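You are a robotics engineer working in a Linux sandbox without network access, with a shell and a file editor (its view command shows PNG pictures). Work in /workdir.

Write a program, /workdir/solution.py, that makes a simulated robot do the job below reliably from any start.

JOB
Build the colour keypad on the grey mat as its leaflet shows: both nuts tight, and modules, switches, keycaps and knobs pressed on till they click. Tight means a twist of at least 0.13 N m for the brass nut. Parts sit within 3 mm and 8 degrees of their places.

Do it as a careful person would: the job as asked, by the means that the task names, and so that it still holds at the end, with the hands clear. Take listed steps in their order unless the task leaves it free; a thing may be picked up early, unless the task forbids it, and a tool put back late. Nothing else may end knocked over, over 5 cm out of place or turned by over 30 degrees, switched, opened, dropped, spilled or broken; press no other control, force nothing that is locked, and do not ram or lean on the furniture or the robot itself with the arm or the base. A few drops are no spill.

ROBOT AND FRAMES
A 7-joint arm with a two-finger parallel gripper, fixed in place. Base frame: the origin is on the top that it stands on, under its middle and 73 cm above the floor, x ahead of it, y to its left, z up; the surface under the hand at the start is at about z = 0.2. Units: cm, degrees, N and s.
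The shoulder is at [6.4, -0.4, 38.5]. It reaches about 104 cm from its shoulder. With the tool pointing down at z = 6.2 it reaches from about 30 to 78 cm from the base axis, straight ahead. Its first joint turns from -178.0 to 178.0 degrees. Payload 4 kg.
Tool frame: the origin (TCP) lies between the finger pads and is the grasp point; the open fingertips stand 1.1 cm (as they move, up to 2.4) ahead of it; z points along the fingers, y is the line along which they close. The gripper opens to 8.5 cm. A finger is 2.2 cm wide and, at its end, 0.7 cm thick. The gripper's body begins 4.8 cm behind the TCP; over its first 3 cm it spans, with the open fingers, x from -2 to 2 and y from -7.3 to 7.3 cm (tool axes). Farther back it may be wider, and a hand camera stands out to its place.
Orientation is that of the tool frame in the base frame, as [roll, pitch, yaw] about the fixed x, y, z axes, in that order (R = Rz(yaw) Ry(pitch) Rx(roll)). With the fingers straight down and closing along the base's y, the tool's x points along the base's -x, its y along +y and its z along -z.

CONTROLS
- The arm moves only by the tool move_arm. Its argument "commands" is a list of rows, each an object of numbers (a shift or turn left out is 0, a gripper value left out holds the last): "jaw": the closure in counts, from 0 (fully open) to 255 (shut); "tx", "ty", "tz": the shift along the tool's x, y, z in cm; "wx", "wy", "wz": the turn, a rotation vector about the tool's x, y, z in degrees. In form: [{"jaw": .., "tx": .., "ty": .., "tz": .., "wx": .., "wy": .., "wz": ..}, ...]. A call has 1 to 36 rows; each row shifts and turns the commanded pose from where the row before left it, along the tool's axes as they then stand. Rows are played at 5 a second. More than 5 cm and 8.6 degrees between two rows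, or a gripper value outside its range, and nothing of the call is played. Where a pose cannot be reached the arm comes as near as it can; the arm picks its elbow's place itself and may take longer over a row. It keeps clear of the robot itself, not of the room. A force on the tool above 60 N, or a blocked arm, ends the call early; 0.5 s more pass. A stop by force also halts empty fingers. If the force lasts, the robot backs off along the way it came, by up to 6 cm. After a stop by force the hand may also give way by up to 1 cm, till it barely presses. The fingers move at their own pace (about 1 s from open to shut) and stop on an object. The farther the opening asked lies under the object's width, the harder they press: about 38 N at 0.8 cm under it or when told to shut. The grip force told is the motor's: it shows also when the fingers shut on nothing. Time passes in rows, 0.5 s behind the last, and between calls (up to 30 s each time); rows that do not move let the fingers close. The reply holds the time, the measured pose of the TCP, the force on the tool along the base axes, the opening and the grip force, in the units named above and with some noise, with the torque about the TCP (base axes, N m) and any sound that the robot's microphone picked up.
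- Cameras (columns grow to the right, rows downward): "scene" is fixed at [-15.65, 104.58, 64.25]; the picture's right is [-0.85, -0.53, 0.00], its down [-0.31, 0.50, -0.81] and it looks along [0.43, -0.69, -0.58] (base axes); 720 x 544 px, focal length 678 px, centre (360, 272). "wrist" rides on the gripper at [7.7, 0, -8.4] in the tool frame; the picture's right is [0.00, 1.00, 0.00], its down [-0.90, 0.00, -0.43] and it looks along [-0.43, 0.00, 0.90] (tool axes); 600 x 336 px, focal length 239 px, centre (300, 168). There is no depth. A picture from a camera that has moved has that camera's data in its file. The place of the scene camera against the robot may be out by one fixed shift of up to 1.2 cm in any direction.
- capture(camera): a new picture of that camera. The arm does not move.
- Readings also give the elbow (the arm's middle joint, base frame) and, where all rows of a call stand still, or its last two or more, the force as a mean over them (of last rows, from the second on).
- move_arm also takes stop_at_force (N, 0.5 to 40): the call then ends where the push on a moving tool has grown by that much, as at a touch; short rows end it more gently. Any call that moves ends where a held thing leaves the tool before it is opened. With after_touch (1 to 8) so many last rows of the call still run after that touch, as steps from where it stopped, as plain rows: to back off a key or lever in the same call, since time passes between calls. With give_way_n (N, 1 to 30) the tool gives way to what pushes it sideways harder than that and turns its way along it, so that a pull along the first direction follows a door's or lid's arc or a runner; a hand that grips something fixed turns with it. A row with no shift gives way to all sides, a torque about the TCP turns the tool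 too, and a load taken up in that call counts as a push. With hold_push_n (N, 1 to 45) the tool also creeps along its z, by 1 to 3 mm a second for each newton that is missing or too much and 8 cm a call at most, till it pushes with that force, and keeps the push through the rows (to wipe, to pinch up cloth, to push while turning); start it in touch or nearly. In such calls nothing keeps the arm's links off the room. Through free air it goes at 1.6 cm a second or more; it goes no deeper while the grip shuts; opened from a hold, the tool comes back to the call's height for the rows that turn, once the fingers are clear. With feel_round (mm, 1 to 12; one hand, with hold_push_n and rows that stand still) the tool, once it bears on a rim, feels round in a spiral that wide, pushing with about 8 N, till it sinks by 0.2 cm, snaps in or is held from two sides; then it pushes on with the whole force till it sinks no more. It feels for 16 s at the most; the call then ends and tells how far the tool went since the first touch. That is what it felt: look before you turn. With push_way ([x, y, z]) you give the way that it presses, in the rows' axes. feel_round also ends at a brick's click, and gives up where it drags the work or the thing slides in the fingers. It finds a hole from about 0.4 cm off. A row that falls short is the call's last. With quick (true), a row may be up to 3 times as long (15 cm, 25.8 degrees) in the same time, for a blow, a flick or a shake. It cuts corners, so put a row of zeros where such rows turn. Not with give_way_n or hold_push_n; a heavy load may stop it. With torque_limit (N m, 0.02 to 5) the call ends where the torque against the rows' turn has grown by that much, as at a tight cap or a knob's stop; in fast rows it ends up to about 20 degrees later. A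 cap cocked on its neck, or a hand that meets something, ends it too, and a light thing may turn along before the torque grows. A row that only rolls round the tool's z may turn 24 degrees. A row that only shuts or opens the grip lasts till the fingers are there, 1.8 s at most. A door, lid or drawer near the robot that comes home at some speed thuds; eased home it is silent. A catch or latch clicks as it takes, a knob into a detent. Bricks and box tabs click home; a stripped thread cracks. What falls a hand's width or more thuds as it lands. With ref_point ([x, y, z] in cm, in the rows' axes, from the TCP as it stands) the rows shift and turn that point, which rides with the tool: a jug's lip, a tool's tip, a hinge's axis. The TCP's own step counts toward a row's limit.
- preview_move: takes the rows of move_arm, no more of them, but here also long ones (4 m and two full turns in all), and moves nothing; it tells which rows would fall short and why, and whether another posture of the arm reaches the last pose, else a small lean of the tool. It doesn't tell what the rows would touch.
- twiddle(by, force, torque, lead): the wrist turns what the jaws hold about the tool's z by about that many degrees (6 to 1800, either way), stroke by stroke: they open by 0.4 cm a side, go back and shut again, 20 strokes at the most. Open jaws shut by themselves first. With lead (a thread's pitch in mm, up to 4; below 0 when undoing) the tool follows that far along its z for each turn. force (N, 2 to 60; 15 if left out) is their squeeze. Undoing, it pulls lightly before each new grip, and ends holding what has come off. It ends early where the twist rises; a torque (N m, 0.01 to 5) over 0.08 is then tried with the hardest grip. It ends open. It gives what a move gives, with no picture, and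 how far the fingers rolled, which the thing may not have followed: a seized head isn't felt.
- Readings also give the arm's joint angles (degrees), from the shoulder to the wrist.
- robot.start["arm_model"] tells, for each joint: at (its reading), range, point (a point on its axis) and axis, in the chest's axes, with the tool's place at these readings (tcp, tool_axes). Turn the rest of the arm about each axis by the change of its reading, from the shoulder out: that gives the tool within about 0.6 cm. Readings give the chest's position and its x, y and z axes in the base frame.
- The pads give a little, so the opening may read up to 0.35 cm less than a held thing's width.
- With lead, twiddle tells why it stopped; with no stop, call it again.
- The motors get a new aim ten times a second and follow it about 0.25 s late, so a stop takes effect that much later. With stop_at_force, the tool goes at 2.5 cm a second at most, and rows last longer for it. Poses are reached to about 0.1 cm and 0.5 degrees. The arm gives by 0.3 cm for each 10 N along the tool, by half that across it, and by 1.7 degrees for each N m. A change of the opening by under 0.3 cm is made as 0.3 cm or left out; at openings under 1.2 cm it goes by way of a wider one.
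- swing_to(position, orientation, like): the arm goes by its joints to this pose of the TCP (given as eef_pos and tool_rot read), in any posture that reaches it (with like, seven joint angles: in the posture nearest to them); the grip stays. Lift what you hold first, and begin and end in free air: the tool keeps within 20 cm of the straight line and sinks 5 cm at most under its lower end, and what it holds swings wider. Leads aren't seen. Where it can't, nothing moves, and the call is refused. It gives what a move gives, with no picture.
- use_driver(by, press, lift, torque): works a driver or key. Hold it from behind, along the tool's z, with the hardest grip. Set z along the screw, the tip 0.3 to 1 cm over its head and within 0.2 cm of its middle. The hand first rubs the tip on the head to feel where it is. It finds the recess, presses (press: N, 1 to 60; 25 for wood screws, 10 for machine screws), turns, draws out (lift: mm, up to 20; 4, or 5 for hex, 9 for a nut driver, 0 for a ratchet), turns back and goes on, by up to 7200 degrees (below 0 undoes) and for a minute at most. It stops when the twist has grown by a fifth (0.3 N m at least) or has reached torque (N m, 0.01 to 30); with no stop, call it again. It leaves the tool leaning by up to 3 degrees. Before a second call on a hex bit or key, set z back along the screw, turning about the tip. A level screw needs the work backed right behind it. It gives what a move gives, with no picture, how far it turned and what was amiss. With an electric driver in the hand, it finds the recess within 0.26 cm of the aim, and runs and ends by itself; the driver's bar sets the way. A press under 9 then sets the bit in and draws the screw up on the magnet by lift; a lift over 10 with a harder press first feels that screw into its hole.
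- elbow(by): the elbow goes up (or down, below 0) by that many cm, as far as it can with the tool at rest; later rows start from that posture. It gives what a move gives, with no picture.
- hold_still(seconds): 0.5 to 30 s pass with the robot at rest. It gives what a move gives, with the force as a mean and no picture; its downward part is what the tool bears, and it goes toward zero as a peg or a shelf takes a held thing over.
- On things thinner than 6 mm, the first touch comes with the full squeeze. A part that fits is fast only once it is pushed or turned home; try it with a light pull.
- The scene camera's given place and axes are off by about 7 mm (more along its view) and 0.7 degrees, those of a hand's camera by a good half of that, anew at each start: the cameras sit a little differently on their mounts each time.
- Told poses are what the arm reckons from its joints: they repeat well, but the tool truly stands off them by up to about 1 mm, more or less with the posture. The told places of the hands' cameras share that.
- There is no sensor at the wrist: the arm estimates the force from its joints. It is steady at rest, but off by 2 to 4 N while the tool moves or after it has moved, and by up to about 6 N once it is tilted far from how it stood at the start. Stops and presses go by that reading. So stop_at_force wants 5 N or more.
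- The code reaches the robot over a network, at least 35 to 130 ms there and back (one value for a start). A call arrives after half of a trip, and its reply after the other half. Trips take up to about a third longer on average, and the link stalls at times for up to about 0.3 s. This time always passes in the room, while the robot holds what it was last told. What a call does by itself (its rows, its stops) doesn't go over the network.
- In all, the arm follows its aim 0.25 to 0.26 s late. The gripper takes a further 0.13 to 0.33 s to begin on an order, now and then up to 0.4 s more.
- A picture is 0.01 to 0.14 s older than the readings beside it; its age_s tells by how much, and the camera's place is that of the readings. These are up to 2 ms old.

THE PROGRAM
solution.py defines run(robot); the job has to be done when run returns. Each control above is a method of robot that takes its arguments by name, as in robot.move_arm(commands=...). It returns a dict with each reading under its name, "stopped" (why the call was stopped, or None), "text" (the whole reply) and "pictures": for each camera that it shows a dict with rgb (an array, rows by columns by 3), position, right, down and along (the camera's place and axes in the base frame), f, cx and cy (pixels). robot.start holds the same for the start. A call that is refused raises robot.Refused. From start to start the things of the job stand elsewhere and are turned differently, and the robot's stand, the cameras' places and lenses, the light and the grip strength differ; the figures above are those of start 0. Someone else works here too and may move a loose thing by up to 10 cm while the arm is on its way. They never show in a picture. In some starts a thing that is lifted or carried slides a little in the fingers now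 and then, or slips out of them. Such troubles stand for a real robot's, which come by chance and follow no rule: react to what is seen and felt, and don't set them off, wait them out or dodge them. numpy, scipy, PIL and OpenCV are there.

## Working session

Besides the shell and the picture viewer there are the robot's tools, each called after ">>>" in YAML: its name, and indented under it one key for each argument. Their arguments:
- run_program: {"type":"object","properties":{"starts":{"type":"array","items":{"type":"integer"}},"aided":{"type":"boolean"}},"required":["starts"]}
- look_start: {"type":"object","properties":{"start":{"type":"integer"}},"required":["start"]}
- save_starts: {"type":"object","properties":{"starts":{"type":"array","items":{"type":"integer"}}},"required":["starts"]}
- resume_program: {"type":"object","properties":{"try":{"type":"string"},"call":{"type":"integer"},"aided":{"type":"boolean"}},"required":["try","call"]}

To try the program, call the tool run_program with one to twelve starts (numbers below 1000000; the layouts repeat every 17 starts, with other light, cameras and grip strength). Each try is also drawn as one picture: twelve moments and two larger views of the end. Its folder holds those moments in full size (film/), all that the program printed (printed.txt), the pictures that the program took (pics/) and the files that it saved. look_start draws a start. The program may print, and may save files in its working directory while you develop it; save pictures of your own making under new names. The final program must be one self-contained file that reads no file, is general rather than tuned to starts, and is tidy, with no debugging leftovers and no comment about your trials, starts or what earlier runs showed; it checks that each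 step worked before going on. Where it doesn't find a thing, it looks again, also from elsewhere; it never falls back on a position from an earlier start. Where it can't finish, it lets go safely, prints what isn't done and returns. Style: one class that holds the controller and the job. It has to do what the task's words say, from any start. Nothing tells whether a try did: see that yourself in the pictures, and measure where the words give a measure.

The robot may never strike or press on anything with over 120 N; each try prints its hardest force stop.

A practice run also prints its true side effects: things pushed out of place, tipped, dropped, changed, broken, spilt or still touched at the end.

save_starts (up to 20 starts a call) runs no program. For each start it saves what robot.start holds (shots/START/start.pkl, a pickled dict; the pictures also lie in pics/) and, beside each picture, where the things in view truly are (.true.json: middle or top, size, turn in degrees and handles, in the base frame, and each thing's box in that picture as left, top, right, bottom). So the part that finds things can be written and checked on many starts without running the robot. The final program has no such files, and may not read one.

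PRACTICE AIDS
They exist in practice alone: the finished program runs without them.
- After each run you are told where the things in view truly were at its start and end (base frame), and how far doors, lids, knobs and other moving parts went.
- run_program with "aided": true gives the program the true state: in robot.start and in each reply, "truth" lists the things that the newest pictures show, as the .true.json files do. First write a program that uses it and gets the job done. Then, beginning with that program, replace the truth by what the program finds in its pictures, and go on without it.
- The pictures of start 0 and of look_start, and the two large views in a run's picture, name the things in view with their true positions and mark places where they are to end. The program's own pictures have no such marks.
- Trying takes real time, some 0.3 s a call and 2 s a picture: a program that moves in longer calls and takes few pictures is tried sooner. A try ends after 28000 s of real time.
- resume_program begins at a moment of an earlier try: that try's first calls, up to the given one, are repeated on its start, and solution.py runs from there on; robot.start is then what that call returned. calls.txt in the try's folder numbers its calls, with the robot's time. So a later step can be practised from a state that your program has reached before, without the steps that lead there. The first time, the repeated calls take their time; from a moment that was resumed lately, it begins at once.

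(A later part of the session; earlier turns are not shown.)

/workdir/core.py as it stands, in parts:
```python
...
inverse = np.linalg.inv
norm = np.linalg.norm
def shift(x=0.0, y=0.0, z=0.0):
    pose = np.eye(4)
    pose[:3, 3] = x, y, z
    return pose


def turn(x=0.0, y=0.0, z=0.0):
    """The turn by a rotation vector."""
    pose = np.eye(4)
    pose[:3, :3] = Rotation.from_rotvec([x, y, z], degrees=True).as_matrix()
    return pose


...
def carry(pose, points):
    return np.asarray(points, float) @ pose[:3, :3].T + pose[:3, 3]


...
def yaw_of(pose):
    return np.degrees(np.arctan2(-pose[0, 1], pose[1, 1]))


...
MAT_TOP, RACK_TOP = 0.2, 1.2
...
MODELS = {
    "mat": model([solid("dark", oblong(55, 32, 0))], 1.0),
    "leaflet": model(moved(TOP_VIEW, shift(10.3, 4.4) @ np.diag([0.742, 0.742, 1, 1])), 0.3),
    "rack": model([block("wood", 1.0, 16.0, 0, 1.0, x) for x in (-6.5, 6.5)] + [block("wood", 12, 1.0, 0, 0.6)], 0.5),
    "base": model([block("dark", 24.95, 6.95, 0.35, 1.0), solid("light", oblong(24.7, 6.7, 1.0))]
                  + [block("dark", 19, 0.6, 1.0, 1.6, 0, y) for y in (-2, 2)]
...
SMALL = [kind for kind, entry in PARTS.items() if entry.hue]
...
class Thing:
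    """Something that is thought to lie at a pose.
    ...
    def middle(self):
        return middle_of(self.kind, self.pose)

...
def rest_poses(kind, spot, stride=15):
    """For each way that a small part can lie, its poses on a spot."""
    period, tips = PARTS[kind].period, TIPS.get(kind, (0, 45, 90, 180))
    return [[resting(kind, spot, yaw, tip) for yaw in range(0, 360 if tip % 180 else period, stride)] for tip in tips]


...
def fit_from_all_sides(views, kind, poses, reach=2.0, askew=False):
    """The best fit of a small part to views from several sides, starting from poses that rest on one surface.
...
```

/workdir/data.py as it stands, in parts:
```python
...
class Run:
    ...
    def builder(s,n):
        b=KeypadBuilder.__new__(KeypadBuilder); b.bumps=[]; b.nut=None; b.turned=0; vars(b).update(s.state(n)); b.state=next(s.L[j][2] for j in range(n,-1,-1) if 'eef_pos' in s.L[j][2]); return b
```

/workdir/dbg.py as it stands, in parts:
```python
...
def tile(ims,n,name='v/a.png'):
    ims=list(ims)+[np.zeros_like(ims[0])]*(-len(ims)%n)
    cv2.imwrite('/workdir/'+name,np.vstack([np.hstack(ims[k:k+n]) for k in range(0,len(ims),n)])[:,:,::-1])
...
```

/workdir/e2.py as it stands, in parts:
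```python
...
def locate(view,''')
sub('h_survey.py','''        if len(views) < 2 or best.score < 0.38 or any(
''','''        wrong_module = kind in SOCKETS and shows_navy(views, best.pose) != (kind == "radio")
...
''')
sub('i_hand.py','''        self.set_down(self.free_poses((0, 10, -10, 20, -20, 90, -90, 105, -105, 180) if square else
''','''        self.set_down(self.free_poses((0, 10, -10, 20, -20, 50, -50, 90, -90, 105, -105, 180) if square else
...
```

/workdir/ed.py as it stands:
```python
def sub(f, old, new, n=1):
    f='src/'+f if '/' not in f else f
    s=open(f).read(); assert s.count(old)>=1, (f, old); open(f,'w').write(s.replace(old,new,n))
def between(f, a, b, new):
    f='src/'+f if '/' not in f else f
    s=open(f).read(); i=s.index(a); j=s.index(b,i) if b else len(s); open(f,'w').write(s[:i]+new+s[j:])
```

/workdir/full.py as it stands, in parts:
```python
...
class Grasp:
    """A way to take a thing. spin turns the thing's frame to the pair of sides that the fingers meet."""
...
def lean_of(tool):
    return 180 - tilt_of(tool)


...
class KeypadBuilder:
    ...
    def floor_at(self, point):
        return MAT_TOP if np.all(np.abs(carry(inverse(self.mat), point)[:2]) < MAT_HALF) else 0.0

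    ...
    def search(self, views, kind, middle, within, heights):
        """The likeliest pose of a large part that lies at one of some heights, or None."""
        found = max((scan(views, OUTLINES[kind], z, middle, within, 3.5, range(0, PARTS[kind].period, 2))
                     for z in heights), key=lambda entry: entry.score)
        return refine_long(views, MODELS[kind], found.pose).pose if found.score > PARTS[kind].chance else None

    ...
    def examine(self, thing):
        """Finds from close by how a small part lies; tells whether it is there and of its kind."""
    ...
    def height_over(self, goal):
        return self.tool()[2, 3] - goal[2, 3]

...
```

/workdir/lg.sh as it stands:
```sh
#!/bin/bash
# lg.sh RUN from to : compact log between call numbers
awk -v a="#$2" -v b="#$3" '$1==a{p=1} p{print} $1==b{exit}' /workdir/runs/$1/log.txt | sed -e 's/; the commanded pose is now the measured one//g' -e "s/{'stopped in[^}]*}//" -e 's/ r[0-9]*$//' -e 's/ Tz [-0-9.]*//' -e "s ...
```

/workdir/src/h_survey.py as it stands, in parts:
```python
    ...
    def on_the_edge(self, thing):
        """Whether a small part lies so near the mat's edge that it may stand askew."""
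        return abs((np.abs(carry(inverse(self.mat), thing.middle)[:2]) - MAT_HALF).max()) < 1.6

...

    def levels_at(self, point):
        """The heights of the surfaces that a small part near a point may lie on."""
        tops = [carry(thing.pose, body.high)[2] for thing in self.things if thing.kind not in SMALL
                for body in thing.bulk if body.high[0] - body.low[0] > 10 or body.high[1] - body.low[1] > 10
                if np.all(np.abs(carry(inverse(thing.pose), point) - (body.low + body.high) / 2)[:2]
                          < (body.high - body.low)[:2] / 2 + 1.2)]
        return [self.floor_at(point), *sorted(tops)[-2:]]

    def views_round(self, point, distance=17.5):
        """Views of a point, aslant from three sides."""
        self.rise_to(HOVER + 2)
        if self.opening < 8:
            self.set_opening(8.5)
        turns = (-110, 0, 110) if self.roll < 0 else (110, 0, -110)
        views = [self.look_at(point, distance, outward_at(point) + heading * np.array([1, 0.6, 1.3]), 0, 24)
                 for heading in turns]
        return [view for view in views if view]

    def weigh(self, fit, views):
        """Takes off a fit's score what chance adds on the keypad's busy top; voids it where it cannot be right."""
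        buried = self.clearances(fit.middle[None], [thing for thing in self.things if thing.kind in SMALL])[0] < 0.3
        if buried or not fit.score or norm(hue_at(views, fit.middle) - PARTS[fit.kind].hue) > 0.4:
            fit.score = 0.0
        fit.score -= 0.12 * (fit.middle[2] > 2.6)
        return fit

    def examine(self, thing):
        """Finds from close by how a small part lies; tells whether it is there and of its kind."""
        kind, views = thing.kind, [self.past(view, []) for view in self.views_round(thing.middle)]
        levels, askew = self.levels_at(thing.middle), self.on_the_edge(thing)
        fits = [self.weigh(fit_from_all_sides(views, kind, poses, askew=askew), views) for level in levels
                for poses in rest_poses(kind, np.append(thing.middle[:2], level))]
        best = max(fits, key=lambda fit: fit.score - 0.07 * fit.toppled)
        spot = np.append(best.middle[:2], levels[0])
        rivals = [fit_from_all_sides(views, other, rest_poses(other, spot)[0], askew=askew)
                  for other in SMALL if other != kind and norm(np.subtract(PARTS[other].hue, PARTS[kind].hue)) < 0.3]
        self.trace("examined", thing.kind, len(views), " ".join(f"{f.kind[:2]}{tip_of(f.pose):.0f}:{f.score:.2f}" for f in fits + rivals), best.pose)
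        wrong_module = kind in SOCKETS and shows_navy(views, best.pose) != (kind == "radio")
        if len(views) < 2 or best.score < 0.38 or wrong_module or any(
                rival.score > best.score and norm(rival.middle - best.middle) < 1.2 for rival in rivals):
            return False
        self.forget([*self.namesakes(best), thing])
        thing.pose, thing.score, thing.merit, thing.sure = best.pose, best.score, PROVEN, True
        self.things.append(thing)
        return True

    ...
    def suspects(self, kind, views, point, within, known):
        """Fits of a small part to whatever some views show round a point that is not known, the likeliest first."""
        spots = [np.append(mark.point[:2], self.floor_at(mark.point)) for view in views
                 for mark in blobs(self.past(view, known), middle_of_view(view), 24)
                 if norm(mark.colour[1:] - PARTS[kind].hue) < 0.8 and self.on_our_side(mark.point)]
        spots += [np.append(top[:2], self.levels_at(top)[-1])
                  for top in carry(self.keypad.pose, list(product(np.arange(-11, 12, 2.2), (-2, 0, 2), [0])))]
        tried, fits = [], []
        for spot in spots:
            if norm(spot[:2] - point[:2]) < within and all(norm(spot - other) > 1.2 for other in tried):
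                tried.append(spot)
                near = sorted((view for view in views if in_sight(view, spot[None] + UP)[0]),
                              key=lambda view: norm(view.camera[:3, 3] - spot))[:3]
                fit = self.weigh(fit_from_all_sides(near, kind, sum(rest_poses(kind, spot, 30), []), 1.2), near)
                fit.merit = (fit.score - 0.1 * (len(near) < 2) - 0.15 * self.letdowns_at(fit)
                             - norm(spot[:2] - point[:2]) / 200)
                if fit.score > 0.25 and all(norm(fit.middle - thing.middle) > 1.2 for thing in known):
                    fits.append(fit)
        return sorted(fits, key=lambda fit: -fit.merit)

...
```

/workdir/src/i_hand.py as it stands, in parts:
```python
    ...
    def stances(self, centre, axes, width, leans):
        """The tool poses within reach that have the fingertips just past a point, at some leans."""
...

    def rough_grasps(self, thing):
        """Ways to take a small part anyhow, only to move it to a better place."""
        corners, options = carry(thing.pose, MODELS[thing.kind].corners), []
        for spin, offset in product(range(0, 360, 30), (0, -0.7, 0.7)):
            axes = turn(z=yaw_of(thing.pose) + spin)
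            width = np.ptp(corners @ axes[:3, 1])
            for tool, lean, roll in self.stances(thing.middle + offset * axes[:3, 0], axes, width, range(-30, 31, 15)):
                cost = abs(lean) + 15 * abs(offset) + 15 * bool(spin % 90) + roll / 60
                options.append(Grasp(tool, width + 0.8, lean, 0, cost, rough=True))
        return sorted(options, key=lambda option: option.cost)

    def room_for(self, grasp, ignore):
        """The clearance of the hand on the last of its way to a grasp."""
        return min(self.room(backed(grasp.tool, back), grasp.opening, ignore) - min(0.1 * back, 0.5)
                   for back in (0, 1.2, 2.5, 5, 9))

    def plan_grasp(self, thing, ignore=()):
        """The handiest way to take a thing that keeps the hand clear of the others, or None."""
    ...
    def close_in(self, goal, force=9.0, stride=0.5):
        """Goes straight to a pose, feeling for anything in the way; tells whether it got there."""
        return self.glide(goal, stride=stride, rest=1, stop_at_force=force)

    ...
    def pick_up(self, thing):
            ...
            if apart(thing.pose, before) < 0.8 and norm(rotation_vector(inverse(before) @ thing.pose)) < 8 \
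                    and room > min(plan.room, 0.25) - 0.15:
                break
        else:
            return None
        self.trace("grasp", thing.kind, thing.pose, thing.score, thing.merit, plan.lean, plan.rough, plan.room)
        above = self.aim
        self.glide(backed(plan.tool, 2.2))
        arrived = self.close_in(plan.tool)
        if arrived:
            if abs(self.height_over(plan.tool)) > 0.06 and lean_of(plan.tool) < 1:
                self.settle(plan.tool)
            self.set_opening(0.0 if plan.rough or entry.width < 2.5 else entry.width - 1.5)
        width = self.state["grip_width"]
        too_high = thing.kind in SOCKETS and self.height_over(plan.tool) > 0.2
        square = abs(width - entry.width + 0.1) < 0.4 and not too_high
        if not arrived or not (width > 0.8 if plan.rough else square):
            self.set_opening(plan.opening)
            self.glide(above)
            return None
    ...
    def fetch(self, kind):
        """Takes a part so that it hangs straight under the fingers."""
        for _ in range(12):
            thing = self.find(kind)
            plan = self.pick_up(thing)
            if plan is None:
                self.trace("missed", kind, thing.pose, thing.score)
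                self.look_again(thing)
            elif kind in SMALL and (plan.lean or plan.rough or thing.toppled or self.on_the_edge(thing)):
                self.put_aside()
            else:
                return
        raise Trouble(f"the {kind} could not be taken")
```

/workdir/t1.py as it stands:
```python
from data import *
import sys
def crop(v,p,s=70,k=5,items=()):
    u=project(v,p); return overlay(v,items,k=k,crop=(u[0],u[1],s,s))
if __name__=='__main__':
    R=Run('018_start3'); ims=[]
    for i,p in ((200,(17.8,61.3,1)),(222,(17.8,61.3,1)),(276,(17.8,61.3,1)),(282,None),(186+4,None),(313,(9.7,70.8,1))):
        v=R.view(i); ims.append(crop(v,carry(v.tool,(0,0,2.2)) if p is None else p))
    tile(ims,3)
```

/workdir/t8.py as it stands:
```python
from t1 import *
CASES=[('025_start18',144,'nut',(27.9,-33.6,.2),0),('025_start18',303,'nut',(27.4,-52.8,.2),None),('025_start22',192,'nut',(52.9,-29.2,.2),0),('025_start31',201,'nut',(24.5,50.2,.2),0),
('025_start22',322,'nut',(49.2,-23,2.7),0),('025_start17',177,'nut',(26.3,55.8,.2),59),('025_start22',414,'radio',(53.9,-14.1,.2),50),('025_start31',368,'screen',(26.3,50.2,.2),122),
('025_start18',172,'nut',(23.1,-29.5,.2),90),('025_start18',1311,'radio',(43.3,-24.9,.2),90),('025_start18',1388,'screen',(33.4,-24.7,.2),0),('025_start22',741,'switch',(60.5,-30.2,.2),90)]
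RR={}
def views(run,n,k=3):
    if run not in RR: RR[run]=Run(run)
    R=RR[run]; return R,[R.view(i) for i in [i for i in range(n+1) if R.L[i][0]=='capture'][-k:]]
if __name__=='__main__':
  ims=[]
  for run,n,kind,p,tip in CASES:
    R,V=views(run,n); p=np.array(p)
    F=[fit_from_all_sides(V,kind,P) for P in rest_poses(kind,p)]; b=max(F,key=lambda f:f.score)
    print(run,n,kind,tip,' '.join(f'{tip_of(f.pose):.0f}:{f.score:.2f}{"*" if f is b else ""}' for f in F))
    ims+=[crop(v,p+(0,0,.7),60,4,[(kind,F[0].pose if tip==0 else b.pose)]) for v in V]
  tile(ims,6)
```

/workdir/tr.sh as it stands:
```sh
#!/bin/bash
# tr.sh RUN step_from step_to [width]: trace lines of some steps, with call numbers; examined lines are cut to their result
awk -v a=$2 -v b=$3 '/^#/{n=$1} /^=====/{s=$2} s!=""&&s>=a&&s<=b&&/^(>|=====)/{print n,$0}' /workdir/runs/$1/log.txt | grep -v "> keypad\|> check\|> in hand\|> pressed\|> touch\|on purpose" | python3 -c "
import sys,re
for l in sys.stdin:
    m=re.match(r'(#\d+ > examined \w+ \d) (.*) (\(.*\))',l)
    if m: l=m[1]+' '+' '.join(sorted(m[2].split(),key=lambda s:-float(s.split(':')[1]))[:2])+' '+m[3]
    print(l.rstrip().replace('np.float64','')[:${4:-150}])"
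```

```bash
cd /workdir && ./tr.sh 032_start80 12 12 170 | head -30; echo; ./tr.sh 032_start73 5 5 170 | head -50;  echo; ./tr.sh 032_start73 8 8 170 | head -20; echo; ./tr.sh 032_start73 12 12 170 | head -40
```

```text
#721 ===== 12 switch call 721
#721 > search switch
#747 > suspects switch 0.38@25,36 0.37@25,39 0.37@25,36 0.41@47,47 0.30@25,31 0.29@25,44 0.28@25,42 0.29@25,46 0.34@47,23 0.27@25,32 0.38@47,68 0.27@25,48 0.26@25,29 0.27
#757 > examined switch 3 kn0:0.32 sc-0:0.30 (24.47,37.07,0.20 y1.8 t0.0)
#765 > examined switch 3 wh-0:0.34 sc-0:0.30 (24.43,39.93,0.20 y4.1 t0.0)
#773 > examined switch 3 sc0:0.37 wh0:0.33 (46.84,45.08,0.87 y-2.5 t94.8)
#786 > examined switch 3 kn0:0.31 sc0:0.28 (24.39,32.38,2.40 y-0.2 t0.0)
#786 > search switch
#824 > suspects switch 0.42@24,15 0.33@31,21 0.31@15,40 0.30@15,42 0.30@15,47 0.30@22,20 0.28@48,41 0.27@22,26 0.28@49,29 0.27@48,43 0.31@48,16 0.27@49,26 0.27@48,52 0.27
#832 > examined switch 3 wh0:0.73 sw0:0.44 (24.52,15.20,0.20 y33.8 t0.0)
#845 > examined switch 3 kn0:0.91 sw90:0.28 (31.25,20.64,0.20 y27.6 t0.0)
#855 > examined switch 3 sc-0:0.26 sw86:0.23 (14.42,37.85,-0.00 y-0.3 t0.0)
#863 > examined switch 3 sc0:0.26 sw86:0.21 (14.41,40.73,-0.00 y-1.2 t0.0)
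#863 > search switch
#932 > suspects switch 0.37@26,51 0.41@25,66 0.40@30,66 0.38@17,66 0.36@32,66 0.35@39,66 0.35@36,66 0.31@22,20 0.34@34,66 0.34@34,67 0.34@20,66 0.28@16,32 0.27@22,20 0.25
#938 > examined switch 3 sc-0:0.33 wh0:0.29 (24.47,49.78,2.70 y1.1 t0.0)
#946 > examined switch 3 sc-0:0.28 wh0:0.24 (24.00,66.22,-0.00 y4.1 t0.0)
#953 > examined switch 3 sc-0:0.25 wh-0:0.25 (27.66,66.25,-0.00 y4.6 t0.0)
#960 > examined switch 3 sc0:0.28 sw-180:0.25 (18.01,66.29,-0.00 y-1.6 t0.0)
#960 > TROUBLE the switch was not found

#180 ===== 5 radio call 180
#180 > search radio
#212 > examined radio 3 ra-47:0.47 ra50:0.38 (53.76,-14.63,0.33 y-106.7 t47.4)
#216 > grasp radio (53.78,-14.57,0.33 y-106.3 t47.4) 0.47 5.00 -25 False 1.33
#221 > set down radio (53.98,-18.11,0.20 y160.0 t0.0) 22.39
#228 > grasp radio (53.90,-18.17,0.20 y160.4 t0.0) 0.76 1.42 0 False 1.96
#233 > DROP radio 1 6
#242 > suspects radio 0.75@56,-19 0.75@56,-19 0.38@68,-17 0.33@65,-27 0.26@42,-23 0.39@66,-31 0.38@66,-36
#248 > examined radio 3 ra180:0.56 ra128:0.50 (56.32,-19.20,1.44 y157.1 t180.0)
#248 > truth [([56.3, -19.2, 0.9], -24.0, 180, [0.2, 1.5])]
#254 > examined radio 3 ra-180:0.53 ra128:0.51 (56.34,-19.19,1.44 y156.5 t180.0)
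#257 > grasp radio (56.25,-19.19,1.44 y156.3 t180.0) 0.53 5.00 0 True 0.31
#261 > set down radio (53.98,-18.11,1.44 y120.0 t180.0) 0.20
#273 > examined radio 3 ra-180:0.64 ra-129:0.46 (54.00,-18.16,1.44 y-59.8 t180.0)
#277 > grasp radio (53.88,-17.97,1.44 y-60.6 t180.0) 0.64 5.00 -35 False 0.94
#282 > set down radio (53.67,-17.58,1.15 y-60.0 t90.0) 55.00
#296 > examined radio 3 ra-86:0.48 ra86:0.46 (53.61,-17.50,1.10 y120.2 t86.0)
#302 > grasp radio (53.62,-17.54,1.10 y118.9 t86.0) 0.48 5.00 -35 False 0.89
#307 > set down radio (53.98,-20.11,0.20 y100.0 t0.0) 50.98
#323 > examined radio 3 ra0:0.58 ra-46:0.40 (53.86,-19.94,0.20 y99.8 t0.0)
#328 > grasp radio (53.85,-19.95,0.20 y99.1 t0.0) 0.58 5.00 0 False 0.89
#333 > DROP radio 9 13
#342 > suspects radio 0.34@67,-31 0.29@67,-17 0.28@65,-20 0.31@65,-26
#349 > examined radio 3 ra46:0.27 ra-47:0.26 (65.73,-31.73,0.32 y-0.5 t46.0)
#355 > examined radio 3 ra-180:0.32 ra-124:0.27 (68.00,-16.90,1.24 y-0.3 t180.0)
#361 > examined radio 3 ra116:0.33 ra-116:0.30 (65.05,-20.20,1.46 y0.6 t115.7)
#367 > examined radio 3 ra-180:0.25 ra-48:0.23 (65.14,-27.58,0.20 y-2.1 t0.0)
#367 > truth [([48.4, -21.3, 5.2], 151.0, 0, [4.5, 5.9])]
#367 > search radio
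#391 > suspects radio 0.28@41,-22 0.26@45,-42 0.32@68,-45 0.29@69,-16 0.26@66,-27 0.25@66,-39 0.25@66,-22 0.28@-3,-12 0.31@66,-26 0.30@66,-31 0.29@66,-32
#400 > examined radio 3 ra85:0.21 ra119:0.21 (43.51,-21.41,2.70 y90.7 t0.0)
#408 > examined radio 3 ra119:0.23 ra-123:0.23 (46.54,-42.31,1.50 y0.6 t122.9)
#416 > examined radio 3 ra119:0.26 ra-119:0.26 (68.42,-46.13,0.00 y-91.0 t0.0)
#422 > examined radio 3 ra-180:0.32 ra121:0.27 (67.94,-17.05,1.24 y179.6 t180.0)
#422 > search radio
#462 > suspects radio 0.40@37,-48 0.27@44,-34 0.34@59,-21 0.28@13,-37 0.27@18,-21 0.34@3,-12 0.28@66,-34 0.28@66,-24 0.29@66,-45 0.27@66,-39 0.27@66,-21 0.26@66,-43 0.26@
#468 > examined radio 3 ra180:0.26 ra0:0.00 (35.89,-46.11,1.24 y90.1 t180.0)
#474 > examined radio 3 ra-95:0.27 ra124:0.27 (43.99,-34.43,2.51 y-0.4 t126.2)
#480 > examined radio 3 ra122:0.36 ra-180:0.35 (58.46,-22.58,0.20 y152.8 t0.0)
#488 > examined radio 3 ra0:0.29 ra-50:0.22 (12.99,-37.00,0.20 y63.6 t0.0)
#488 > search radio
#550 > suspects radio 0.34@51,-47 0.37@66,-22 0.37@66,-39 0.37@67,-22 0.35@66,-35 0.33@53,-47 0.27@43,-39 0.35@66,-35 0.37@3,-12 0.28@17,-22 0.30@19,-47 0.30@67,-33 0.30@
#556 > examined radio 3 ra126:0.27 ra-87:0.25 (52.11,-46.91,1.31 y-90.9 t125.6)
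#564 > examined radio 3 ra46:0.28 ra-45:0.27 (66.16,-21.13,0.00 y-0.1 t0.0)
#570 > examined radio 3 ra-180:0.28 ra-45:0.27 (66.11,-37.90,-0.00 y-179.8 t0.0)
#576 > examined radio 3 ra-180:0.30 ra-119:0.29 (66.13,-35.92,0.00 y179.6 t0.0)
#576 > TROUBLE the radio was not found

#744 ===== 8 switch call 744
#753 > examined switch 3 sw-0:0.64 sw36:0.46 (59.05,-16.49,0.20 y46.9 t0.0)
#758 > grasp switch (59.05,-16.50,0.20 y47.8 t0.0) 0.64 5.00 0 False 4.89
#762 > set down switch (59.98,-18.12,0.20 y-20.0 t0.0) 0.10
#778 > examined switch 3 sw-0:0.65 sw140:0.46 (44.67,-15.51,0.20 y0.3 t0.0)
#782 > grasp switch (44.67,-15.54,0.20 y1.0 t0.0) 0.65 5.00 0 False 0.73
#786 > set down switch (53.98,-18.11,0.20 y-20.0 t0.0) 0.10
#793 > grasp switch (61.92,-26.35,0.20 y10.3 t0.0) 0.65 5.70 0 False 0.92
#798 > DROP switch 6 9
#807 > suspects switch 0.52@48,-35 0.25@45,-23 0.29@23,-23 0.25@55,-16
#814 > examined switch 3 sw87:0.63 sw63:0.42 (48.68,-35.98,0.95 y130.4 t86.7)
#814 > truth [([37.3, -22.9, 2.6], -175.0, 0, [2.4, 2.7]), ([60.0, -18.1, 1.1], 70.0, 0, [0.2, 1.9]), ([54.2, -33.9, 1.1], 90.0, 0, [0.2, 1.9]), ([65.2, -28.5, 1.1], -95.
#822 > examined switch 3 sw87:0.60 sw63:0.42 (48.67,-35.97,0.95 y130.1 t86.9)
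#828 > grasp switch (48.65,-36.02,0.95 y129.8 t86.9) 0.60 5.00 45 False 0.25
#833 > set down switch (40.08,-30.20,0.32 y-40.0 t10.0) 31.86
#840 > grasp switch (54.18,-33.97,0.20 y0.0 t0.0) 0.68 4.64 0 False 6.50

#930 ===== 12 switch call 930
#933 > grasp switch (61.97,-28.17,0.20 y-19.7 t0.0) 0.73 1.35 0 False 4.19
#938 > DROP switch 7 10
#949 > suspects switch 0.37@45,-27
#955 > examined switch 3 sw135:0.61 sw100:0.42 (46.02,-26.50,1.60 y-168.5 t134.9)
#955 > truth [([37.4, -22.9, 2.6], -175.0, 0, [2.4, 2.7]), ([32.8, -24.9, 3.1], 95.0, 0, [2.2, 3.9]), ([35.6, -24.6, 3.1], 96.0, 0, [2.2, 3.9]), ([45.5, -26.6, 1.0], 101.
#961 > examined switch 3 sw136:0.58 sw98:0.41 (46.01,-26.48,1.60 y-168.7 t135.8)
#964 > grasp switch (45.97,-26.48,1.60 y-168.4 t135.8) 0.58 5.00 0 True -0.08
#968 > missed switch (45.97,-26.48,1.60 y-168.4 t135.8) 0.58
#973 > suspects switch 0.65@45,-27 0.44@38,-26 0.41@45,-22 0.41@48,-25 0.40@41,-25 0.38@45,-23 0.32@46,-23 0.34@46,-21 0.31@45,-23 0.30@44,-21 0.30@48,-20
#980 > examined switch 3 sw135:0.59 sw98:0.42 (46.00,-26.47,1.60 y-168.6 t135.5)
#986 > examined switch 3 sw136:0.58 sw94:0.35 (46.01,-26.48,1.60 y-169.6 t135.8)
#989 > grasp switch (45.99,-26.49,1.60 y-168.8 t135.8) 0.58 5.00 0 True -0.05
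#993 > missed switch (45.99,-26.49,1.60 y-168.8 t135.8) 0.58
#999 > suspects switch 0.41@41,-25 0.37@44,-23 0.38@45,-22 0.38@45,-23 0.38@48,-25 0.65@45,-27 0.38@37,-26 0.37@46,-20 0.31@46,-23 0.32@45,-21
#1006 > examined switch 3 wh0:0.32 kn0:0.28 (39.83,-26.32,3.16 y95.3 t88.4)
#1012 > examined switch 3 sc-0:0.38 kn0:0.35 (44.14,-21.96,3.27 y7.4 t94.8)
#1018 > examined switch 3 sc-0:0.33 kn-0:0.32 (44.40,-22.63,3.81 y6.4 t136.5)
#1024 > examined switch 3 sc-0:0.34 kn0:0.25 (48.24,-25.63,3.47 y95.1 t89.5)
#1024 > search switch
#1048 > suspects switch 0.38@37,-26 0.36@34,-26 0.41@13,-47 0.29@31,-26 0.28@43,-25 0.27@47,-25 0.25@34,-26 0.26@29,-26 0.36@41,-25 0.30@66,-31 0.29@66,-26 0.29@66,-26 0.
#1057 > examined switch 3 wh0:0.41 sc-0:0.25 (34.23,-24.95,3.87 y-78.5 t143.8)
#1065 > examined switch 3 sc0:0.29 kn-0:0.27 (34.41,-24.37,4.17 y-74.5 t144.5)
#1071 > examined switch 3 sc-0:0.31 kn0:0.27 (11.68,-47.81,0.00 y0.3 t0.0)
#1079 > examined switch 3 wh0:0.26 sc-0:0.25 (29.07,-27.22,3.45 y93.7 t87.3)
#1079 > search switch
#1119 > suspects switch 0.59@45,-27 0.32@45,-15 0.36@13,-37 0.30@20,-34 0.54@45,-27 0.29@14,-23 0.27@60,-15 0.25@68,-15 0.26@63,-58 0.26@4,-12 0.28@-3,-12 0.27@45,-22
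#1125 > examined switch 3 sw136:0.57 sw94:0.36 (46.00,-26.50,1.60 y-168.7 t136.0)
#1131 > examined switch 3 sw135:0.58 sw102:0.44 (46.00,-26.49,1.60 y-169.4 t134.8)
#1134 > grasp switch (45.97,-26.52,1.60 y-169.1 t134.8) 0.58 5.00 0 True -0.05
#1138 > missed switch (45.97,-26.52,1.60 y-169.1 t134.8) 0.58
#1143 > suspects switch 0.34@46,-23 0.40@45,-22 0.38@48,-25 0.37@44,-23 0.37@41,-25 0.64@45,-27 0.38@38,-26 0.30@45,-20 0.30@44,-21 0.39@45,-23
#1150 > examined switch 3 sc-0:0.32 kn-0:0.32 (44.41,-22.66,3.82 y4.7 t139.1)
#1156 > examined switch 3 sc-0:0.35 kn-0:0.33 (44.42,-22.66,3.84 y0.9 t142.1)
#1162 > examined switch 3 sc0:0.34 kn0:0.28 (48.36,-25.64,3.46 y94.2 t88.1)
#1168 > examined switch 3 sc-0:0.32 kn0:0.31 (44.42,-22.69,3.90 y7.2 t146.3)
#1168 > search switch
#1192 > suspects switch 0.33@47,-25 0.30@44,-25 0.39@36,-26 0.38@37,-26 0.32@66,-32 0.36@40,-25 0.32@66,-32 0.47@12,-47 0.64@45,-27 0.33@6,-10 0.28@66,-27 0.29@10,-44 0.2
#1198 > examined switch 3 sw136:0.61 wh-0:0.37 (46.01,-26.53,1.61 y-168.3 t136.4)
#1204 > examined switch 3 sw135:0.60 sw94:0.36 (46.01,-26.49,1.60 y-168.6 t134.7)Exception ignored on flushing sys.stdout:
BrokenPipeError: [Errno 32] Broken pipe
```

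```bash
cd /workdir && cat > t16.py <<'E'
import glob,re,numpy as np
for f in sorted(glob.glob('runs/0[123]*/log.txt')):
    L=open(f).read().split('\n')
    for i,l in enumerate(L):
        if 'left the tool' in l and l[0]=='#':
            j=max((k for k in range(i) if L[k].startswith('> grasp')),default=None)
            if j is None: continue
            mv=[x for x in L[j:i+1] if x[0]=='#' and ' w ' in x]
            k=next((n for n,x in enumerate(mv) if float(re.search(r' w [\d.]+ ([\d.]+)',x)[1])>15),0)
            pos=lambda x: np.array(eval(re.search(r'\[[-\d.]+, [-\d.]+, [-\d.]+\]',x)[0]))
            t=lambda x: float(re.search(r' t([\d.]+) r',x)[1])
            print(f[5:-8],L[j].split()[2],'calls after grip',len(mv)-1-k,l.split()[1],re.search(r'row \d+',l)[0] if 'row' in l else '','dt %.1f'%(t(l)-t(mv[k])),'moved',(pos(l)-pos(mv[k])).round(1))
E
python3 t16.py; ./tr.sh 032_start80 8 8 250 | head -20
```

```text
019_start19 nut calls after grip 2 move11 row 5 dt 2.8 moved [ -1.6 -13.1   5.9]
019_start27 nut calls after grip 1 move4 row 4 dt 1.5 moved [-0.   0.   5.7]
019_start30 board calls after grip 1 move4 row 4 dt 1.4 moved [-0.1 -0.1  4.6]
023_start0 nut calls after grip 2 move16 row 1 dt 2.2 moved [-2.3  4.1  5.5]
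025_start22 board calls after grip 1 move4 row 4 dt 1.3 moved [-0.1  0.1  4.7]
025_start22 switch calls after grip 2 move10 row 4 dt 2.6 moved [-10.4   0.8   5.5]
027_start37 plate calls after grip 2 move1 row 1 dt 3.5 moved [ 0.2  0.1 -1.7]
027_start40 switch calls after grip 1 move4 row 4 dt 1.3 moved [0.  0.  4.9]
027_start43 nut calls after grip 6 move8 row 6 dt 12.7 moved [-15.9  16.    7.3]
027_start43 switch calls after grip 2 move10 row 7 dt 3.3 moved [-17.4 -13.9   5.5]
027_start44 plate calls after grip 1 move4 row 4 dt 1.3 moved [-0.  -0.   5.4]
027_start44 blue calls after grip 2 move12 row 4 dt 2.6 moved [-2.8 -4.3  6.2]
028_start43 nut calls after grip 1 move4 row 4 dt 1.3 moved [-0.3 -0.9  5.6]
031_start68 board calls after grip 4 move3 row 3 dt 5.9 moved [-9.4  0.5  2.7]
031_start68 switch calls after grip 1 move4 row 4 dt 1.6 moved [ 0.  -0.   5.4]
031_start78 board calls after grip 5 move3 row 2 dt 10.0 moved [-18.2  24.8   4.1]
031_start78 board calls after grip 2 move8 row 5 dt 2.6 moved [ 5.  -0.   3.1]
031_start78 nut calls after grip 2 move9 row 1 dt 1.8 moved [ 0.  -0.   5.7]
031_start79 radio calls after grip 2 move8 row 4 dt 2.8 moved [-8.1 -2.4  5.6]
031_start79 green calls after grip 2 move14 row 6 dt 3.1 moved [8.9 4.  6.1]
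032_start73 plate calls after grip 1 move4 row 4 dt 1.7 moved [ 0.  -0.   5.4]
#611 ===== 8 switch call 611
#614 > grasp switch (18.30,54.16,0.20 y82.9 t0.0) 0.72 1.86 0 False 1.22
#619 > DROP switch 4 7
#628 > suspects switch
#628 > truth [([22.0, 38.9, 2.6], -90.0, 0, [2.4, 2.7]), ([41.6, 58.3, 1.1], 20.0, 0, [0.2, 1.9]), ([23.6, 39.7, 3.1], 90.0, 0, [2.2, 3.9]), ([43.5, 62.0, 1.1], -1.0, 0, [0.2, 1.9]), ([20.9, 46.0, 4.4], -93.0, 3, [3.5, 5.3]), ([18.2, 64.0, 1.1], 72.0
#631 > grasp switch (39.10,62.62,0.20 y45.7 t0.0) 0.74 1.13 0 False 1.20
```

```bash
cd /workdir && ./lg.sh 032_start73 961 969 230; cat > t12.py <<'E'
from t8 import *
ims=[]
for run,n,p in (('032_start73',955,(45.5,-26.6,1)),('032_start73',342,(48.4,-21.3,5)),('032_start80',628,(20.9,46,4.4))):
    RR.clear(); R,V=views(run,n); ims+=[crop(v,np.array(p),90,4) for v in V]; del R,V
tile(ims,3)
E
OMP_NUM_THREADS=1 python3 t12.py
```

```text
#961 capture
> examined switch 3 sw-0:0.29 sw44:0.28 sw98:0.41 sw136:0.58 sw180:0.30 sw-0:0.12 sw48:0.14 sw91:0.26 sw145:0.22 sw-180:0.19 sc0:0.32 kn-0:0.28 wh0:0.27 (46.01,-26.48,1.60 y-168.7 t135.8)
#962 move9  [45.57, -27.27, 8.72] [179.6, -0.1, -78.5] F [1.5, 0.8, 0.8] w 2.74 0.1   j [-25, 49, 15, 100, -19, 34, -27] t2116.9
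#963 swin0  [45.54, -27.27, 8.72] [180.0, 0.2, -78.6] F [1.5, 0.8, 0.2] w 2.74 0.1   j [-26, 49, 14, 100, -20, 34, -27] t2117.8
#964 capture
> grasp switch (45.97,-26.48,1.60 y-168.4 t135.8) 0.58 5.00 0 True -0.08
#965 move1  [45.54, -27.32, 5.19] [180.0, 0.0, -78.6] F [0.5, 0.6, 0.6] w 2.74 0.1   j [-27, 53, 13, 100, -21, 29, -26] t2118.8
#966 move6 {'s': 9.0} [45.6, -27.23, 3.59] [180.0, 0.0, -78.5] F [0.6, 0.5, 1.1] w 2.74 0.0 stopped in row 6: TOUCH  j [-27, 55, 12, 100, -21, 27, -26] t2120.7
#967 move1  [45.6, -27.23, 3.59] [-179.9, 0.0, -78.5] F [0.5, 0.3, 0.9] w 2.74 0.1   j [-27, 55, 12, 100, -21, 27, -26] t2121.6
#968 move2  [45.57, -27.19, 8.69] [-179.8, -0.1, -79.0] F [0.3, 1.2, -0.4] w 2.74 0.1   j [-26, 49, 14, 101, -20, 33, -27] t2122.6
> missed switch (45.97,-26.48,1.60 y-168.4 t135.8) 0.58
#969 move6  [45.93, -20.76, 14.69] [-179.7, -11.9, -94.2] F [0.9, -0.2, 0.3] w 2.74 0.2   j [2, 41, 32, 111, -19, 30, -55] t2124.4
```

View /workdir/v/a.png

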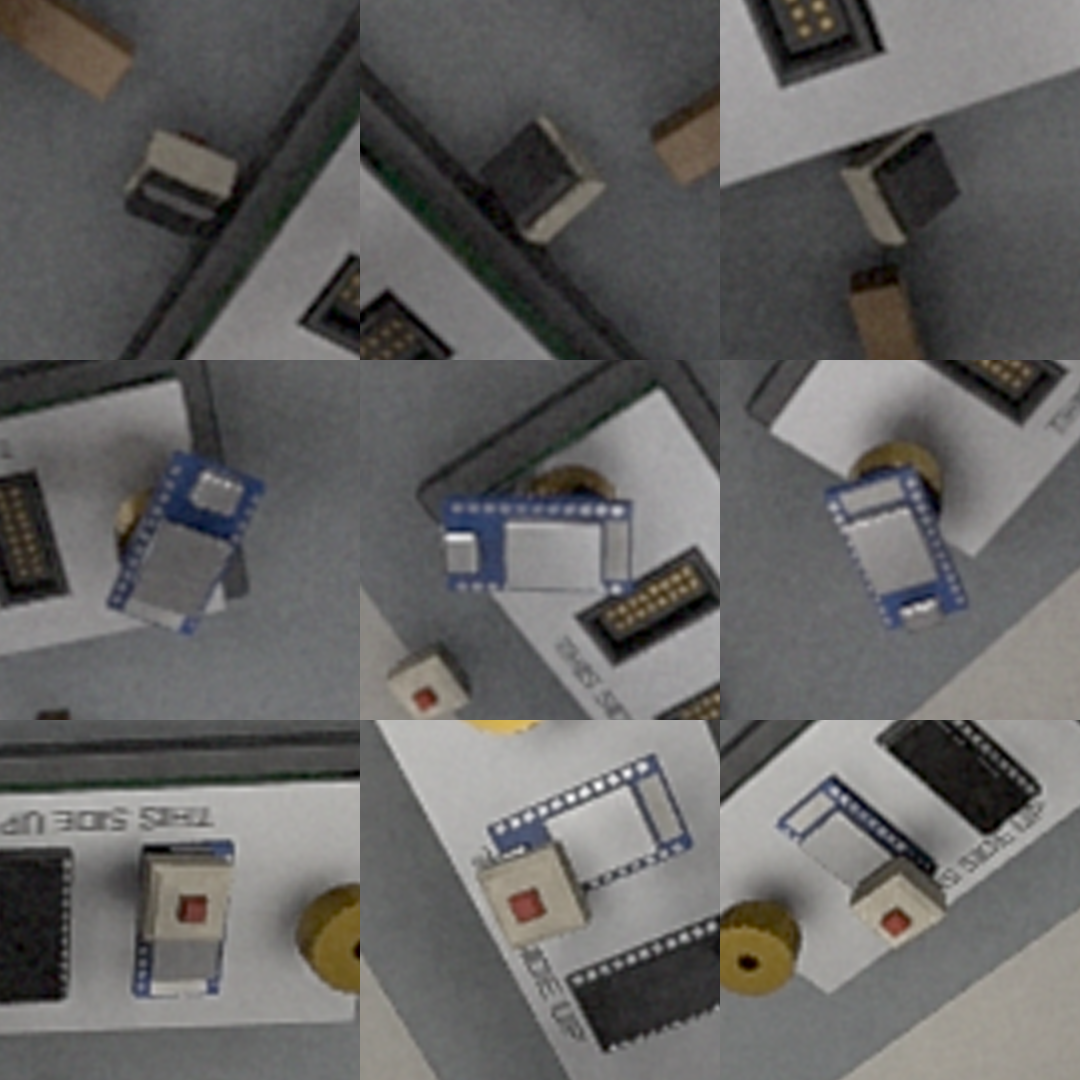

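```bash
cd /workdir && cat > e5.py <<'E'
from ed import *
between('h_survey.py','    def levels_at(','    def views_round(','''    def levels_at(self, point):
        """The heights of the surfaces that a small part near a point may lie on, from the table up."""
        near = [(carry(thing.pose, body.high)[2], norm(body.high - body.low) > 10) for thing in self.things
                if thing.kind not in SMALL for body in thing.bulk
                if np.all(np.abs(carry(inverse(thing.pose), point) - (body.low + body.high) / 2)[:2]
                          < (body.high - body.low)[:2] / 2 + 1.1)]
        levels, deck = [self.floor_at(point)], max((top for top, large in near if large), default=0.0)
        for top, _ in sorted(near):
            if top >= deck and top > levels[-1] + 0.3:
                levels.append(top)
        return levels

''')
sub('h_survey.py','''        fits = [self.weigh(fit_from_all_sides(views, kind, poses, askew=askew), views) for level in levels
                for poses in rest_poses(kind, np.append(thing.middle[:2], level))]
''','''        fits = [self.weigh(fit_from_all_sides(views, kind, poses, askew=askew or level > MAT_TOP), views)
                for level in levels for poses in rest_poses(kind, np.append(thing.middle[:2], level))]
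''')
sub('h_survey.py','''        spots += [np.append(top[:2], self.levels_at(top)[-1])
                  for top in carry(self.keypad.pose, list(product(np.arange(-11, 12, 2.2), (-2, 0, 2), [0])))]
''','''        grid = carry(self.keypad.pose, list(product(np.arange(-11, 12, 2.2), (-2, 0, 2), [0])))
        spots += [np.append(place[:2], level) for place in grid for level in self.levels_at(place)[1:]]
''')
sub('h_survey.py','''all(norm(spot - other) > 1.2 for other in tried):''','''all(norm((spot - other) * [1, 1, 4]) > 1.2 for other in tried):''')
sub('h_survey.py','''                fit = self.weigh(fit_from_all_sides(near, kind, sum(rest_poses(kind, spot, 30), []), 1.2), near)
''','''                poses = sum(rest_poses(kind, spot, 30), [])
                fit = self.weigh(fit_from_all_sides(near, kind, poses, 1.2, spot[2] > MAT_TOP), near)
''')
sub('i_hand.py','''(plan.lean or plan.rough or thing.toppled or self.on_the_edge(thing))''','''(plan.lean or plan.rough or not thing.plain or self.on_the_edge(thing))''')
E
python3 e5.py; ./build.sh; cat > t17.py <<'E'
from t8 import *
import sys
cases=[('032_start73',342,'radio',(48.4,-21.3,5.2)),('032_start80',628,'switch',(20.9,46,4.4))]
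run,n,kind,p=cases[int(sys.argv[1])]
R,V=views(run,n); b=R.builder(n); b.keypad=next(t for t in b.things if t.kind=='base'); b.letdowns=[]
t0=time.time()
S=b.suspects(kind,V,np.array(p),22,b.things)
print(run,kind,p,b.levels_at(np.array(p)),time.time()-t0)
for s in S[:8]: print(f'  {s.score:.2f}',s.middle,pp(s.pose))
E
export OMP_NUM_THREADS=1; (python3 t17.py 0 > o0 2>&1 & python3 t17.py 1 > o1 2>&1; wait); cat o0 o1
```

```text
032_start73 radio (48.4, -21.3, 5.2) [0.2, np.float64(2.700574439171958), np.float64(3.5005800029806573), np.float64(4.100579464864616)] 57.334158420562744
  0.43 [ 48.26 -21.26   4.72] (48.26,-21.26,4.10 y150.9 t0.0)
  0.43 [ 48.26 -21.27   4.72] (48.26,-21.27,4.10 y150.9 t0.0)
  0.34 [ 67.13 -31.34   0.97] (66.51,-31.32,1.02 y-2.0 t94.6)
  0.29 [ 67.09 -17.     0.97] (66.47,-17.01,1.00 y-179.8 t93.2)
  0.28 [ 65.2  -19.82   0.82] (65.20,-19.82,0.20 y-179.4 t0.0)
  0.28 [ 66.85 -33.65   1.17] (66.23,-33.64,1.22 y-1.1 t94.7)
  0.27 [ 65.37 -25.59   0.62] (65.37,-25.59,-0.00 y-2.9 t0.0)
032_start80 switch (20.9, 46, 4.4) [0.2, np.float64(2.7016289556623025), np.float64(3.521646410873154)] 26.647778272628784
  0.42 [20.83 46.07  4.35] (20.83,46.07,3.52 y-3.0 t0.0)
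  0.42 [20.83 46.07  4.35] (20.83,46.07,3.52 y-2.8 t0.0)
```

```bash
cd /workdir && cat > t18.py <<'E'
# replay examine() on recorded views
from t8 import *
import sys,re
def lines(run):
    n=0
    for l in open(f'runs/{run}/log.txt'):
        if l[0]=='#': n=int(l[1:].split()[0])
        m=re.match(r'> examined (\w+) (\d) (.*) \(([-\d.]+),([-\d.]+),([-\d.]+)',l)
        if m and int(m[2])>1: yield n,m[1],int(m[2]),np.array([float(m[k]) for k in (4,5,6)])
run=sys.argv[1]
for n,kind,k,p in lines(run):
    R,V=views(run,n,k); b=R.builder(n); b.keypad=next(t for t in b.things if t.kind=='base'); b.letdowns=[]
    q=carry(inverse(b.keypad.pose),p)
    if abs(q[0])>13 or abs(q[1])>4.2: continue
    b.views_round=lambda *a: V; out=[]
    b.trace=lambda *a: out.append(a)
    ok=b.examine(Thing(kind,shift(*p)))
    T={t['name']+str(t['centre']):t for v in V for t in v.truth or []}
    near=[(t['name'],t['centre'][2],t['tilt']) for t in T.values() if max(t['size'])<5 and norm(np.array(t['centre'][:2])-out[0][4][:2,3])<1.5]
    print(run,n,kind,ok,sorted((s for s in out[0][3].split() if s[:2]==kind[:2]),key=lambda s:-float(s.split(':')[1]))[:2],pp(out[0][4]),near,flush=True)
E
export OMP_NUM_THREADS=1; ulimit -v 2500000; (timeout 500 python3 t18.py 032_start80 > o0 2>&1 & timeout 500 python3 t18.py 032_start73 > o1 2>&1; wait); cat o0 o1
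```

```text
032_start80 757 switch False ['sw0:0.14', 'sw147:0.14'] (23.20,37.27,3.85 y1.8 t0.0) [('key switch', 3.1, 0)]
032_start80 765 switch False ['sw150:0.17', 'sw0:0.14'] (23.94,37.60,3.85 y2.2 t0.0) [('key switch', 3.1, 0)]
032_start80 786 switch False ['sw147:0.14', 'sw92:0.13'] (23.16,34.31,4.10 y0.6 t0.0) [('key switch', 3.1, 0)]
032_start80 938 switch False ['sw90:0.14', 'sw143:0.14'] (24.47,49.78,2.70 y1.1 t0.0) []
032_start80 1222 knob True ['kn88:0.69', 'kn53:0.42'] (26.12,28.56,1.09 y-0.1 t88.3) []
032_start80 1230 knob True ['kn88:0.69', 'kn51:0.43'] (26.11,28.56,1.09 y0.4 t88.5) []
032_start73 400 radio False ['ra-180:0.28', 'ra121:0.26'] (44.97,-21.57,3.94 y3.6 t180.0) []
032_start73 1006 switch False ['sw88:0.13', 'sw0:0.00'] (39.80,-26.36,3.46 y94.1 t88.2) []
032_start73 1012 switch False ['sw91:0.26', 'sw180:0.22'] (44.50,-22.05,3.50 y6.5 t91.4) []
032_start73 1018 switch False ['sw-180:0.21', 'sw87:0.20'] (44.48,-22.73,4.35 y6.0 t180.0) []
032_start73 1024 switch True ['sw138:0.58', 'sw87:0.31'] (46.00,-26.52,1.61 y-168.7 t137.6) [('key switch', 1.0, 138)]
032_start73 1057 switch False ['sw87:0.19', 'sw0:0.16'] (34.99,-22.12,3.85 y7.8 t0.0) [('key switch', 3.1, 0)]
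032_start73 1065 switch False ['sw145:0.19', 'sw-180:0.19'] (33.14,-24.45,3.85 y6.2 t0.0) [('key switch', 3.1, 0)]
032_start73 1079 switch False ['sw-180:0.26', 'sw87:0.19'] (31.18,-27.62,1.85 y8.0 t180.0) []
032_start73 1150 switch False ['sw180:0.23', 'sw140:0.22'] (45.45,-22.30,4.35 y5.7 t180.0) []
032_start73 1156 switch False ['sw142:0.30', 'sw93:0.23'] (44.33,-22.71,4.14 y0.7 t141.8) []
032_start73 1162 switch False ['sw90:0.33', 'sw44:0.28'] (45.71,-27.18,0.98 y98.5 t90.0) [('key switch', 1.0, 138)]
032_start73 1168 switch False ['sw94:0.25', 'sw144:0.24'] (44.18,-21.85,3.56 y10.5 t93.9) []
032_start73 1225 switch False ['sw141:0.28', 'sw95:0.23'] (44.38,-22.61,4.14 y3.5 t141.4) []
032_start73 1233 switch False ['sw89:0.19', 'sw0:0.12'] (47.89,-18.57,3.46 y-71.6 t88.6) []
032_start73 1241 switch False ['sw90:0.17', 'sw143:0.16'] (38.72,-23.90,3.85 y6.8 t0.0) [('key switch', 3.1, 0)]
032_start73 1253 switch False ['sw144:0.17', 'sw-0:0.17'] (35.70,-22.09,3.85 y4.1 t0.0) [('key switch', 3.1, 0)]
032_start73 1317 switch False ['sw180:0.28', 'sw146:0.25'] (45.50,-22.24,4.35 y1.2 t180.0) []
032_start73 1325 switch False ['sw141:0.28', 'sw90:0.22'] (44.37,-22.57,4.13 y-0.8 t141.1) []
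032_start73 1333 switch False ['sw96:0.27', 'sw147:0.23'] (44.24,-21.72,3.60 y7.8 t96.2) []
032_start73 1341 switch False ['sw85:0.30', 'sw42:0.26'] (45.86,-26.52,0.93 y15.5 t85.2) [('key switch', 1.0, 138)]
032_start73 1375 switch True ['sw133:0.66', 'sw102:0.51'] (46.02,-26.53,1.59 y-169.8 t132.8) [('key switch', 1.0, 138)]
032_start73 1416 switch False ['sw92:0.18', 'sw0:0.17'] (48.12,-19.27,2.70 y3.5 t0.0) []
032_start73 1424 switch False ['sw143:0.24', 'sw180:0.23'] (44.26,-22.78,4.16 y8.4 t143.2) []
032_start73 1436 switch False ['sw143:0.18', 'sw145:0.18'] (35.70,-22.07,3.85 y3.9 t0.0) [('key switch', 3.1, 0)]
032_start73 1442 switch False ['sw180:0.26', 'sw142:0.25'] (44.97,-22.33,4.35 y0.8 t180.0) []
032_start73 1507 switch False ['sw148:0.17', 'sw180:0.15'] (34.85,-22.06,3.85 y2.4 t0.0) [('key switch', 3.1, 0)]
032_start73 1515 switch False ['sw48:0.24', 'sw145:0.24'] (46.52,-20.39,3.22 y141.1 t48.2) [('radio module', 3.5, 39)]
032_start73 1523 switch False ['sw-0:0.00', 'sw44:0.00'] (38.85,-24.55,0.20 y4.7 t0.0) [('key switch', 3.1, 0)]
032_start73 1531 switch False ['sw93:0.35', 'sw43:0.27'] (45.72,-27.11,1.04 y100.5 t93.2) [('key switch', 1.0, 138)]
032_start73 1594 switch False ['sw92:0.24', 'sw143:0.23'] (44.79,-22.62,3.51 y4.9 t91.7) []
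032_start73 1602 switch False ['sw144:0.28', 'sw91:0.24'] (45.28,-22.45,4.16 y97.1 t143.5) []
032_start73 1610 switch False ['sw144:0.27', 'sw-180:0.26'] (44.35,-22.71,4.17 y1.2 t144.2) []
032_start73 1618 switch False ['sw-0:0.00', 'sw46:0.00'] (38.86,-24.57,0.20 y5.2 t0.0) [('key switch', 3.1, 0)]
032_start73 1654 switch False ['sw-0:0.00', 'sw49:0.00'] (26.13,-26.41,0.20 y7.4 t0.0) []
032_start73 1707 switch False ['sw145:0.19', 'sw0:0.17'] (35.90,-24.18,3.85 y6.4 t0.0) [('key switch', 3.1, 0)]
032_start73 1715 switch False ['sw147:0.17', 'sw0:0.16'] (38.64,-23.95,3.85 y3.5 t0.0) [('key switch', 3.1, 0)]
032_start73 1723 switch False ['sw180:0.23', 'sw93:0.21'] (45.49,-22.74,4.35 y2.5 t180.0) []
032_start73 1806 switch False ['sw149:0.24', 'sw180:0.23'] (44.44,-22.30,4.24 y3.1 t149.5) []
032_start73 1814 switch False ['sw89:0.17', 'sw43:0.14'] (48.26,-19.37,2.70 y4.9 t0.0) []
032_start73 1822 switch False ['sw144:0.27', 'sw93:0.24'] (44.28,-22.77,4.17 y6.3 t143.8) []
```

```bash
cd /workdir && cat > e6.py <<'E'
from ed import *
between('i_hand.py','    def rough_grasps(','    def room_for(','''    def rough_grasps(self, thing):
        """Ways to take a small part anyhow, only to move it to a better place."""
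        corners, options = carry(thing.pose, MODELS[thing.kind].corners), []
        for spin, offset, rise in product(range(0, 360, 30), (0, -0.4, 0.4, -0.8, 0.8), (0, 0.5)):
            axes = turn(z=yaw_of(thing.pose) + spin)
            width, centre = np.ptp(corners @ axes[:3, 1]), thing.middle + carry(axes, (offset, 0, rise))
            for tool, lean, roll in self.stances(centre, axes, width, range(-30, 31, 15)):
                cost = abs(lean) + 15 * abs(offset) + 30 * rise + 15 * bool(spin % 90) + roll / 60
                options.append(Grasp(tool, width + 0.8, lean, 0, cost, rough=True))
        return sorted(options, key=lambda option: option.cost)

''')
sub('i_hand.py','''        arrived = self.close_in(plan.tool)
        if arrived:
            if abs(self.height_over(plan.tool)) > 0.06 and lean_of(plan.tool) < 1:
''','''        arrived = self.close_in(plan.tool) or plan.rough and self.height_over(plan.tool) < 0.7
        if arrived:
            if abs(self.height_over(plan.tool)) > 0.06 and lean_of(plan.tool) < 1 and not plan.rough:
''')
E
python3 e6.py; ./build.sh; cat > t19.py <<'E'
from t8 import *
R,V=views('032_start73',961); b=R.builder(961); b.keypad=next(t for t in b.things if t.kind=='base'); b.letdowns=[]
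b.things=[t for t in b.things if t.kind not in SMALL]
b.views_round=lambda *a: V; b.trace=print; b.can_reach=lambda t: True
th=Thing('switch',shift(45.5,-26.6,.2)); print(b.examine(th)); t0=time.time()
g=b.plan_grasp(th); print(pp(g.tool),g.opening,g.lean,g.cost,g.room,g.rough,time.time()-t0, th.middle)
print([(t.kind,pp(t.pose)) for t in b.things])
E
OMP_NUM_THREADS=1 python3 t19.py
```

```text
examined switch 3 sw-0:0.31 sw47:0.29 sw102:0.46 sw136:0.58 sw180:0.29 sw0:0.12 sw48:0.15 sw84:0.15 sw145:0.22 sw-180:0.18 sc0:0.33 kn0:0.20 wh0:0.27 [[  0.7    0.2   -0.68  46.01]
 [  0.14  -0.98  -0.14 -26.48]
 [ -0.7    0.    -0.72   1.6 ]
 [  0.     0.     0.     1.  ]]
True
(45.50,-26.88,3.41 y-78.7 t165.0) 2.6866413300736154 -15 44.13263455119112 0.1534226167396442 True 2.2921504974365234 [ 45.44 -26.6    1.01]
[('base', '(37.45,-22.85,0.20 y-174.6 t0.0)'), ('rack', '(37.98,-36.62,0.20 y-180.0 t0.0)'), ('switch', '(46.01,-26.48,1.60 y-168.7 t135.7)')]
```

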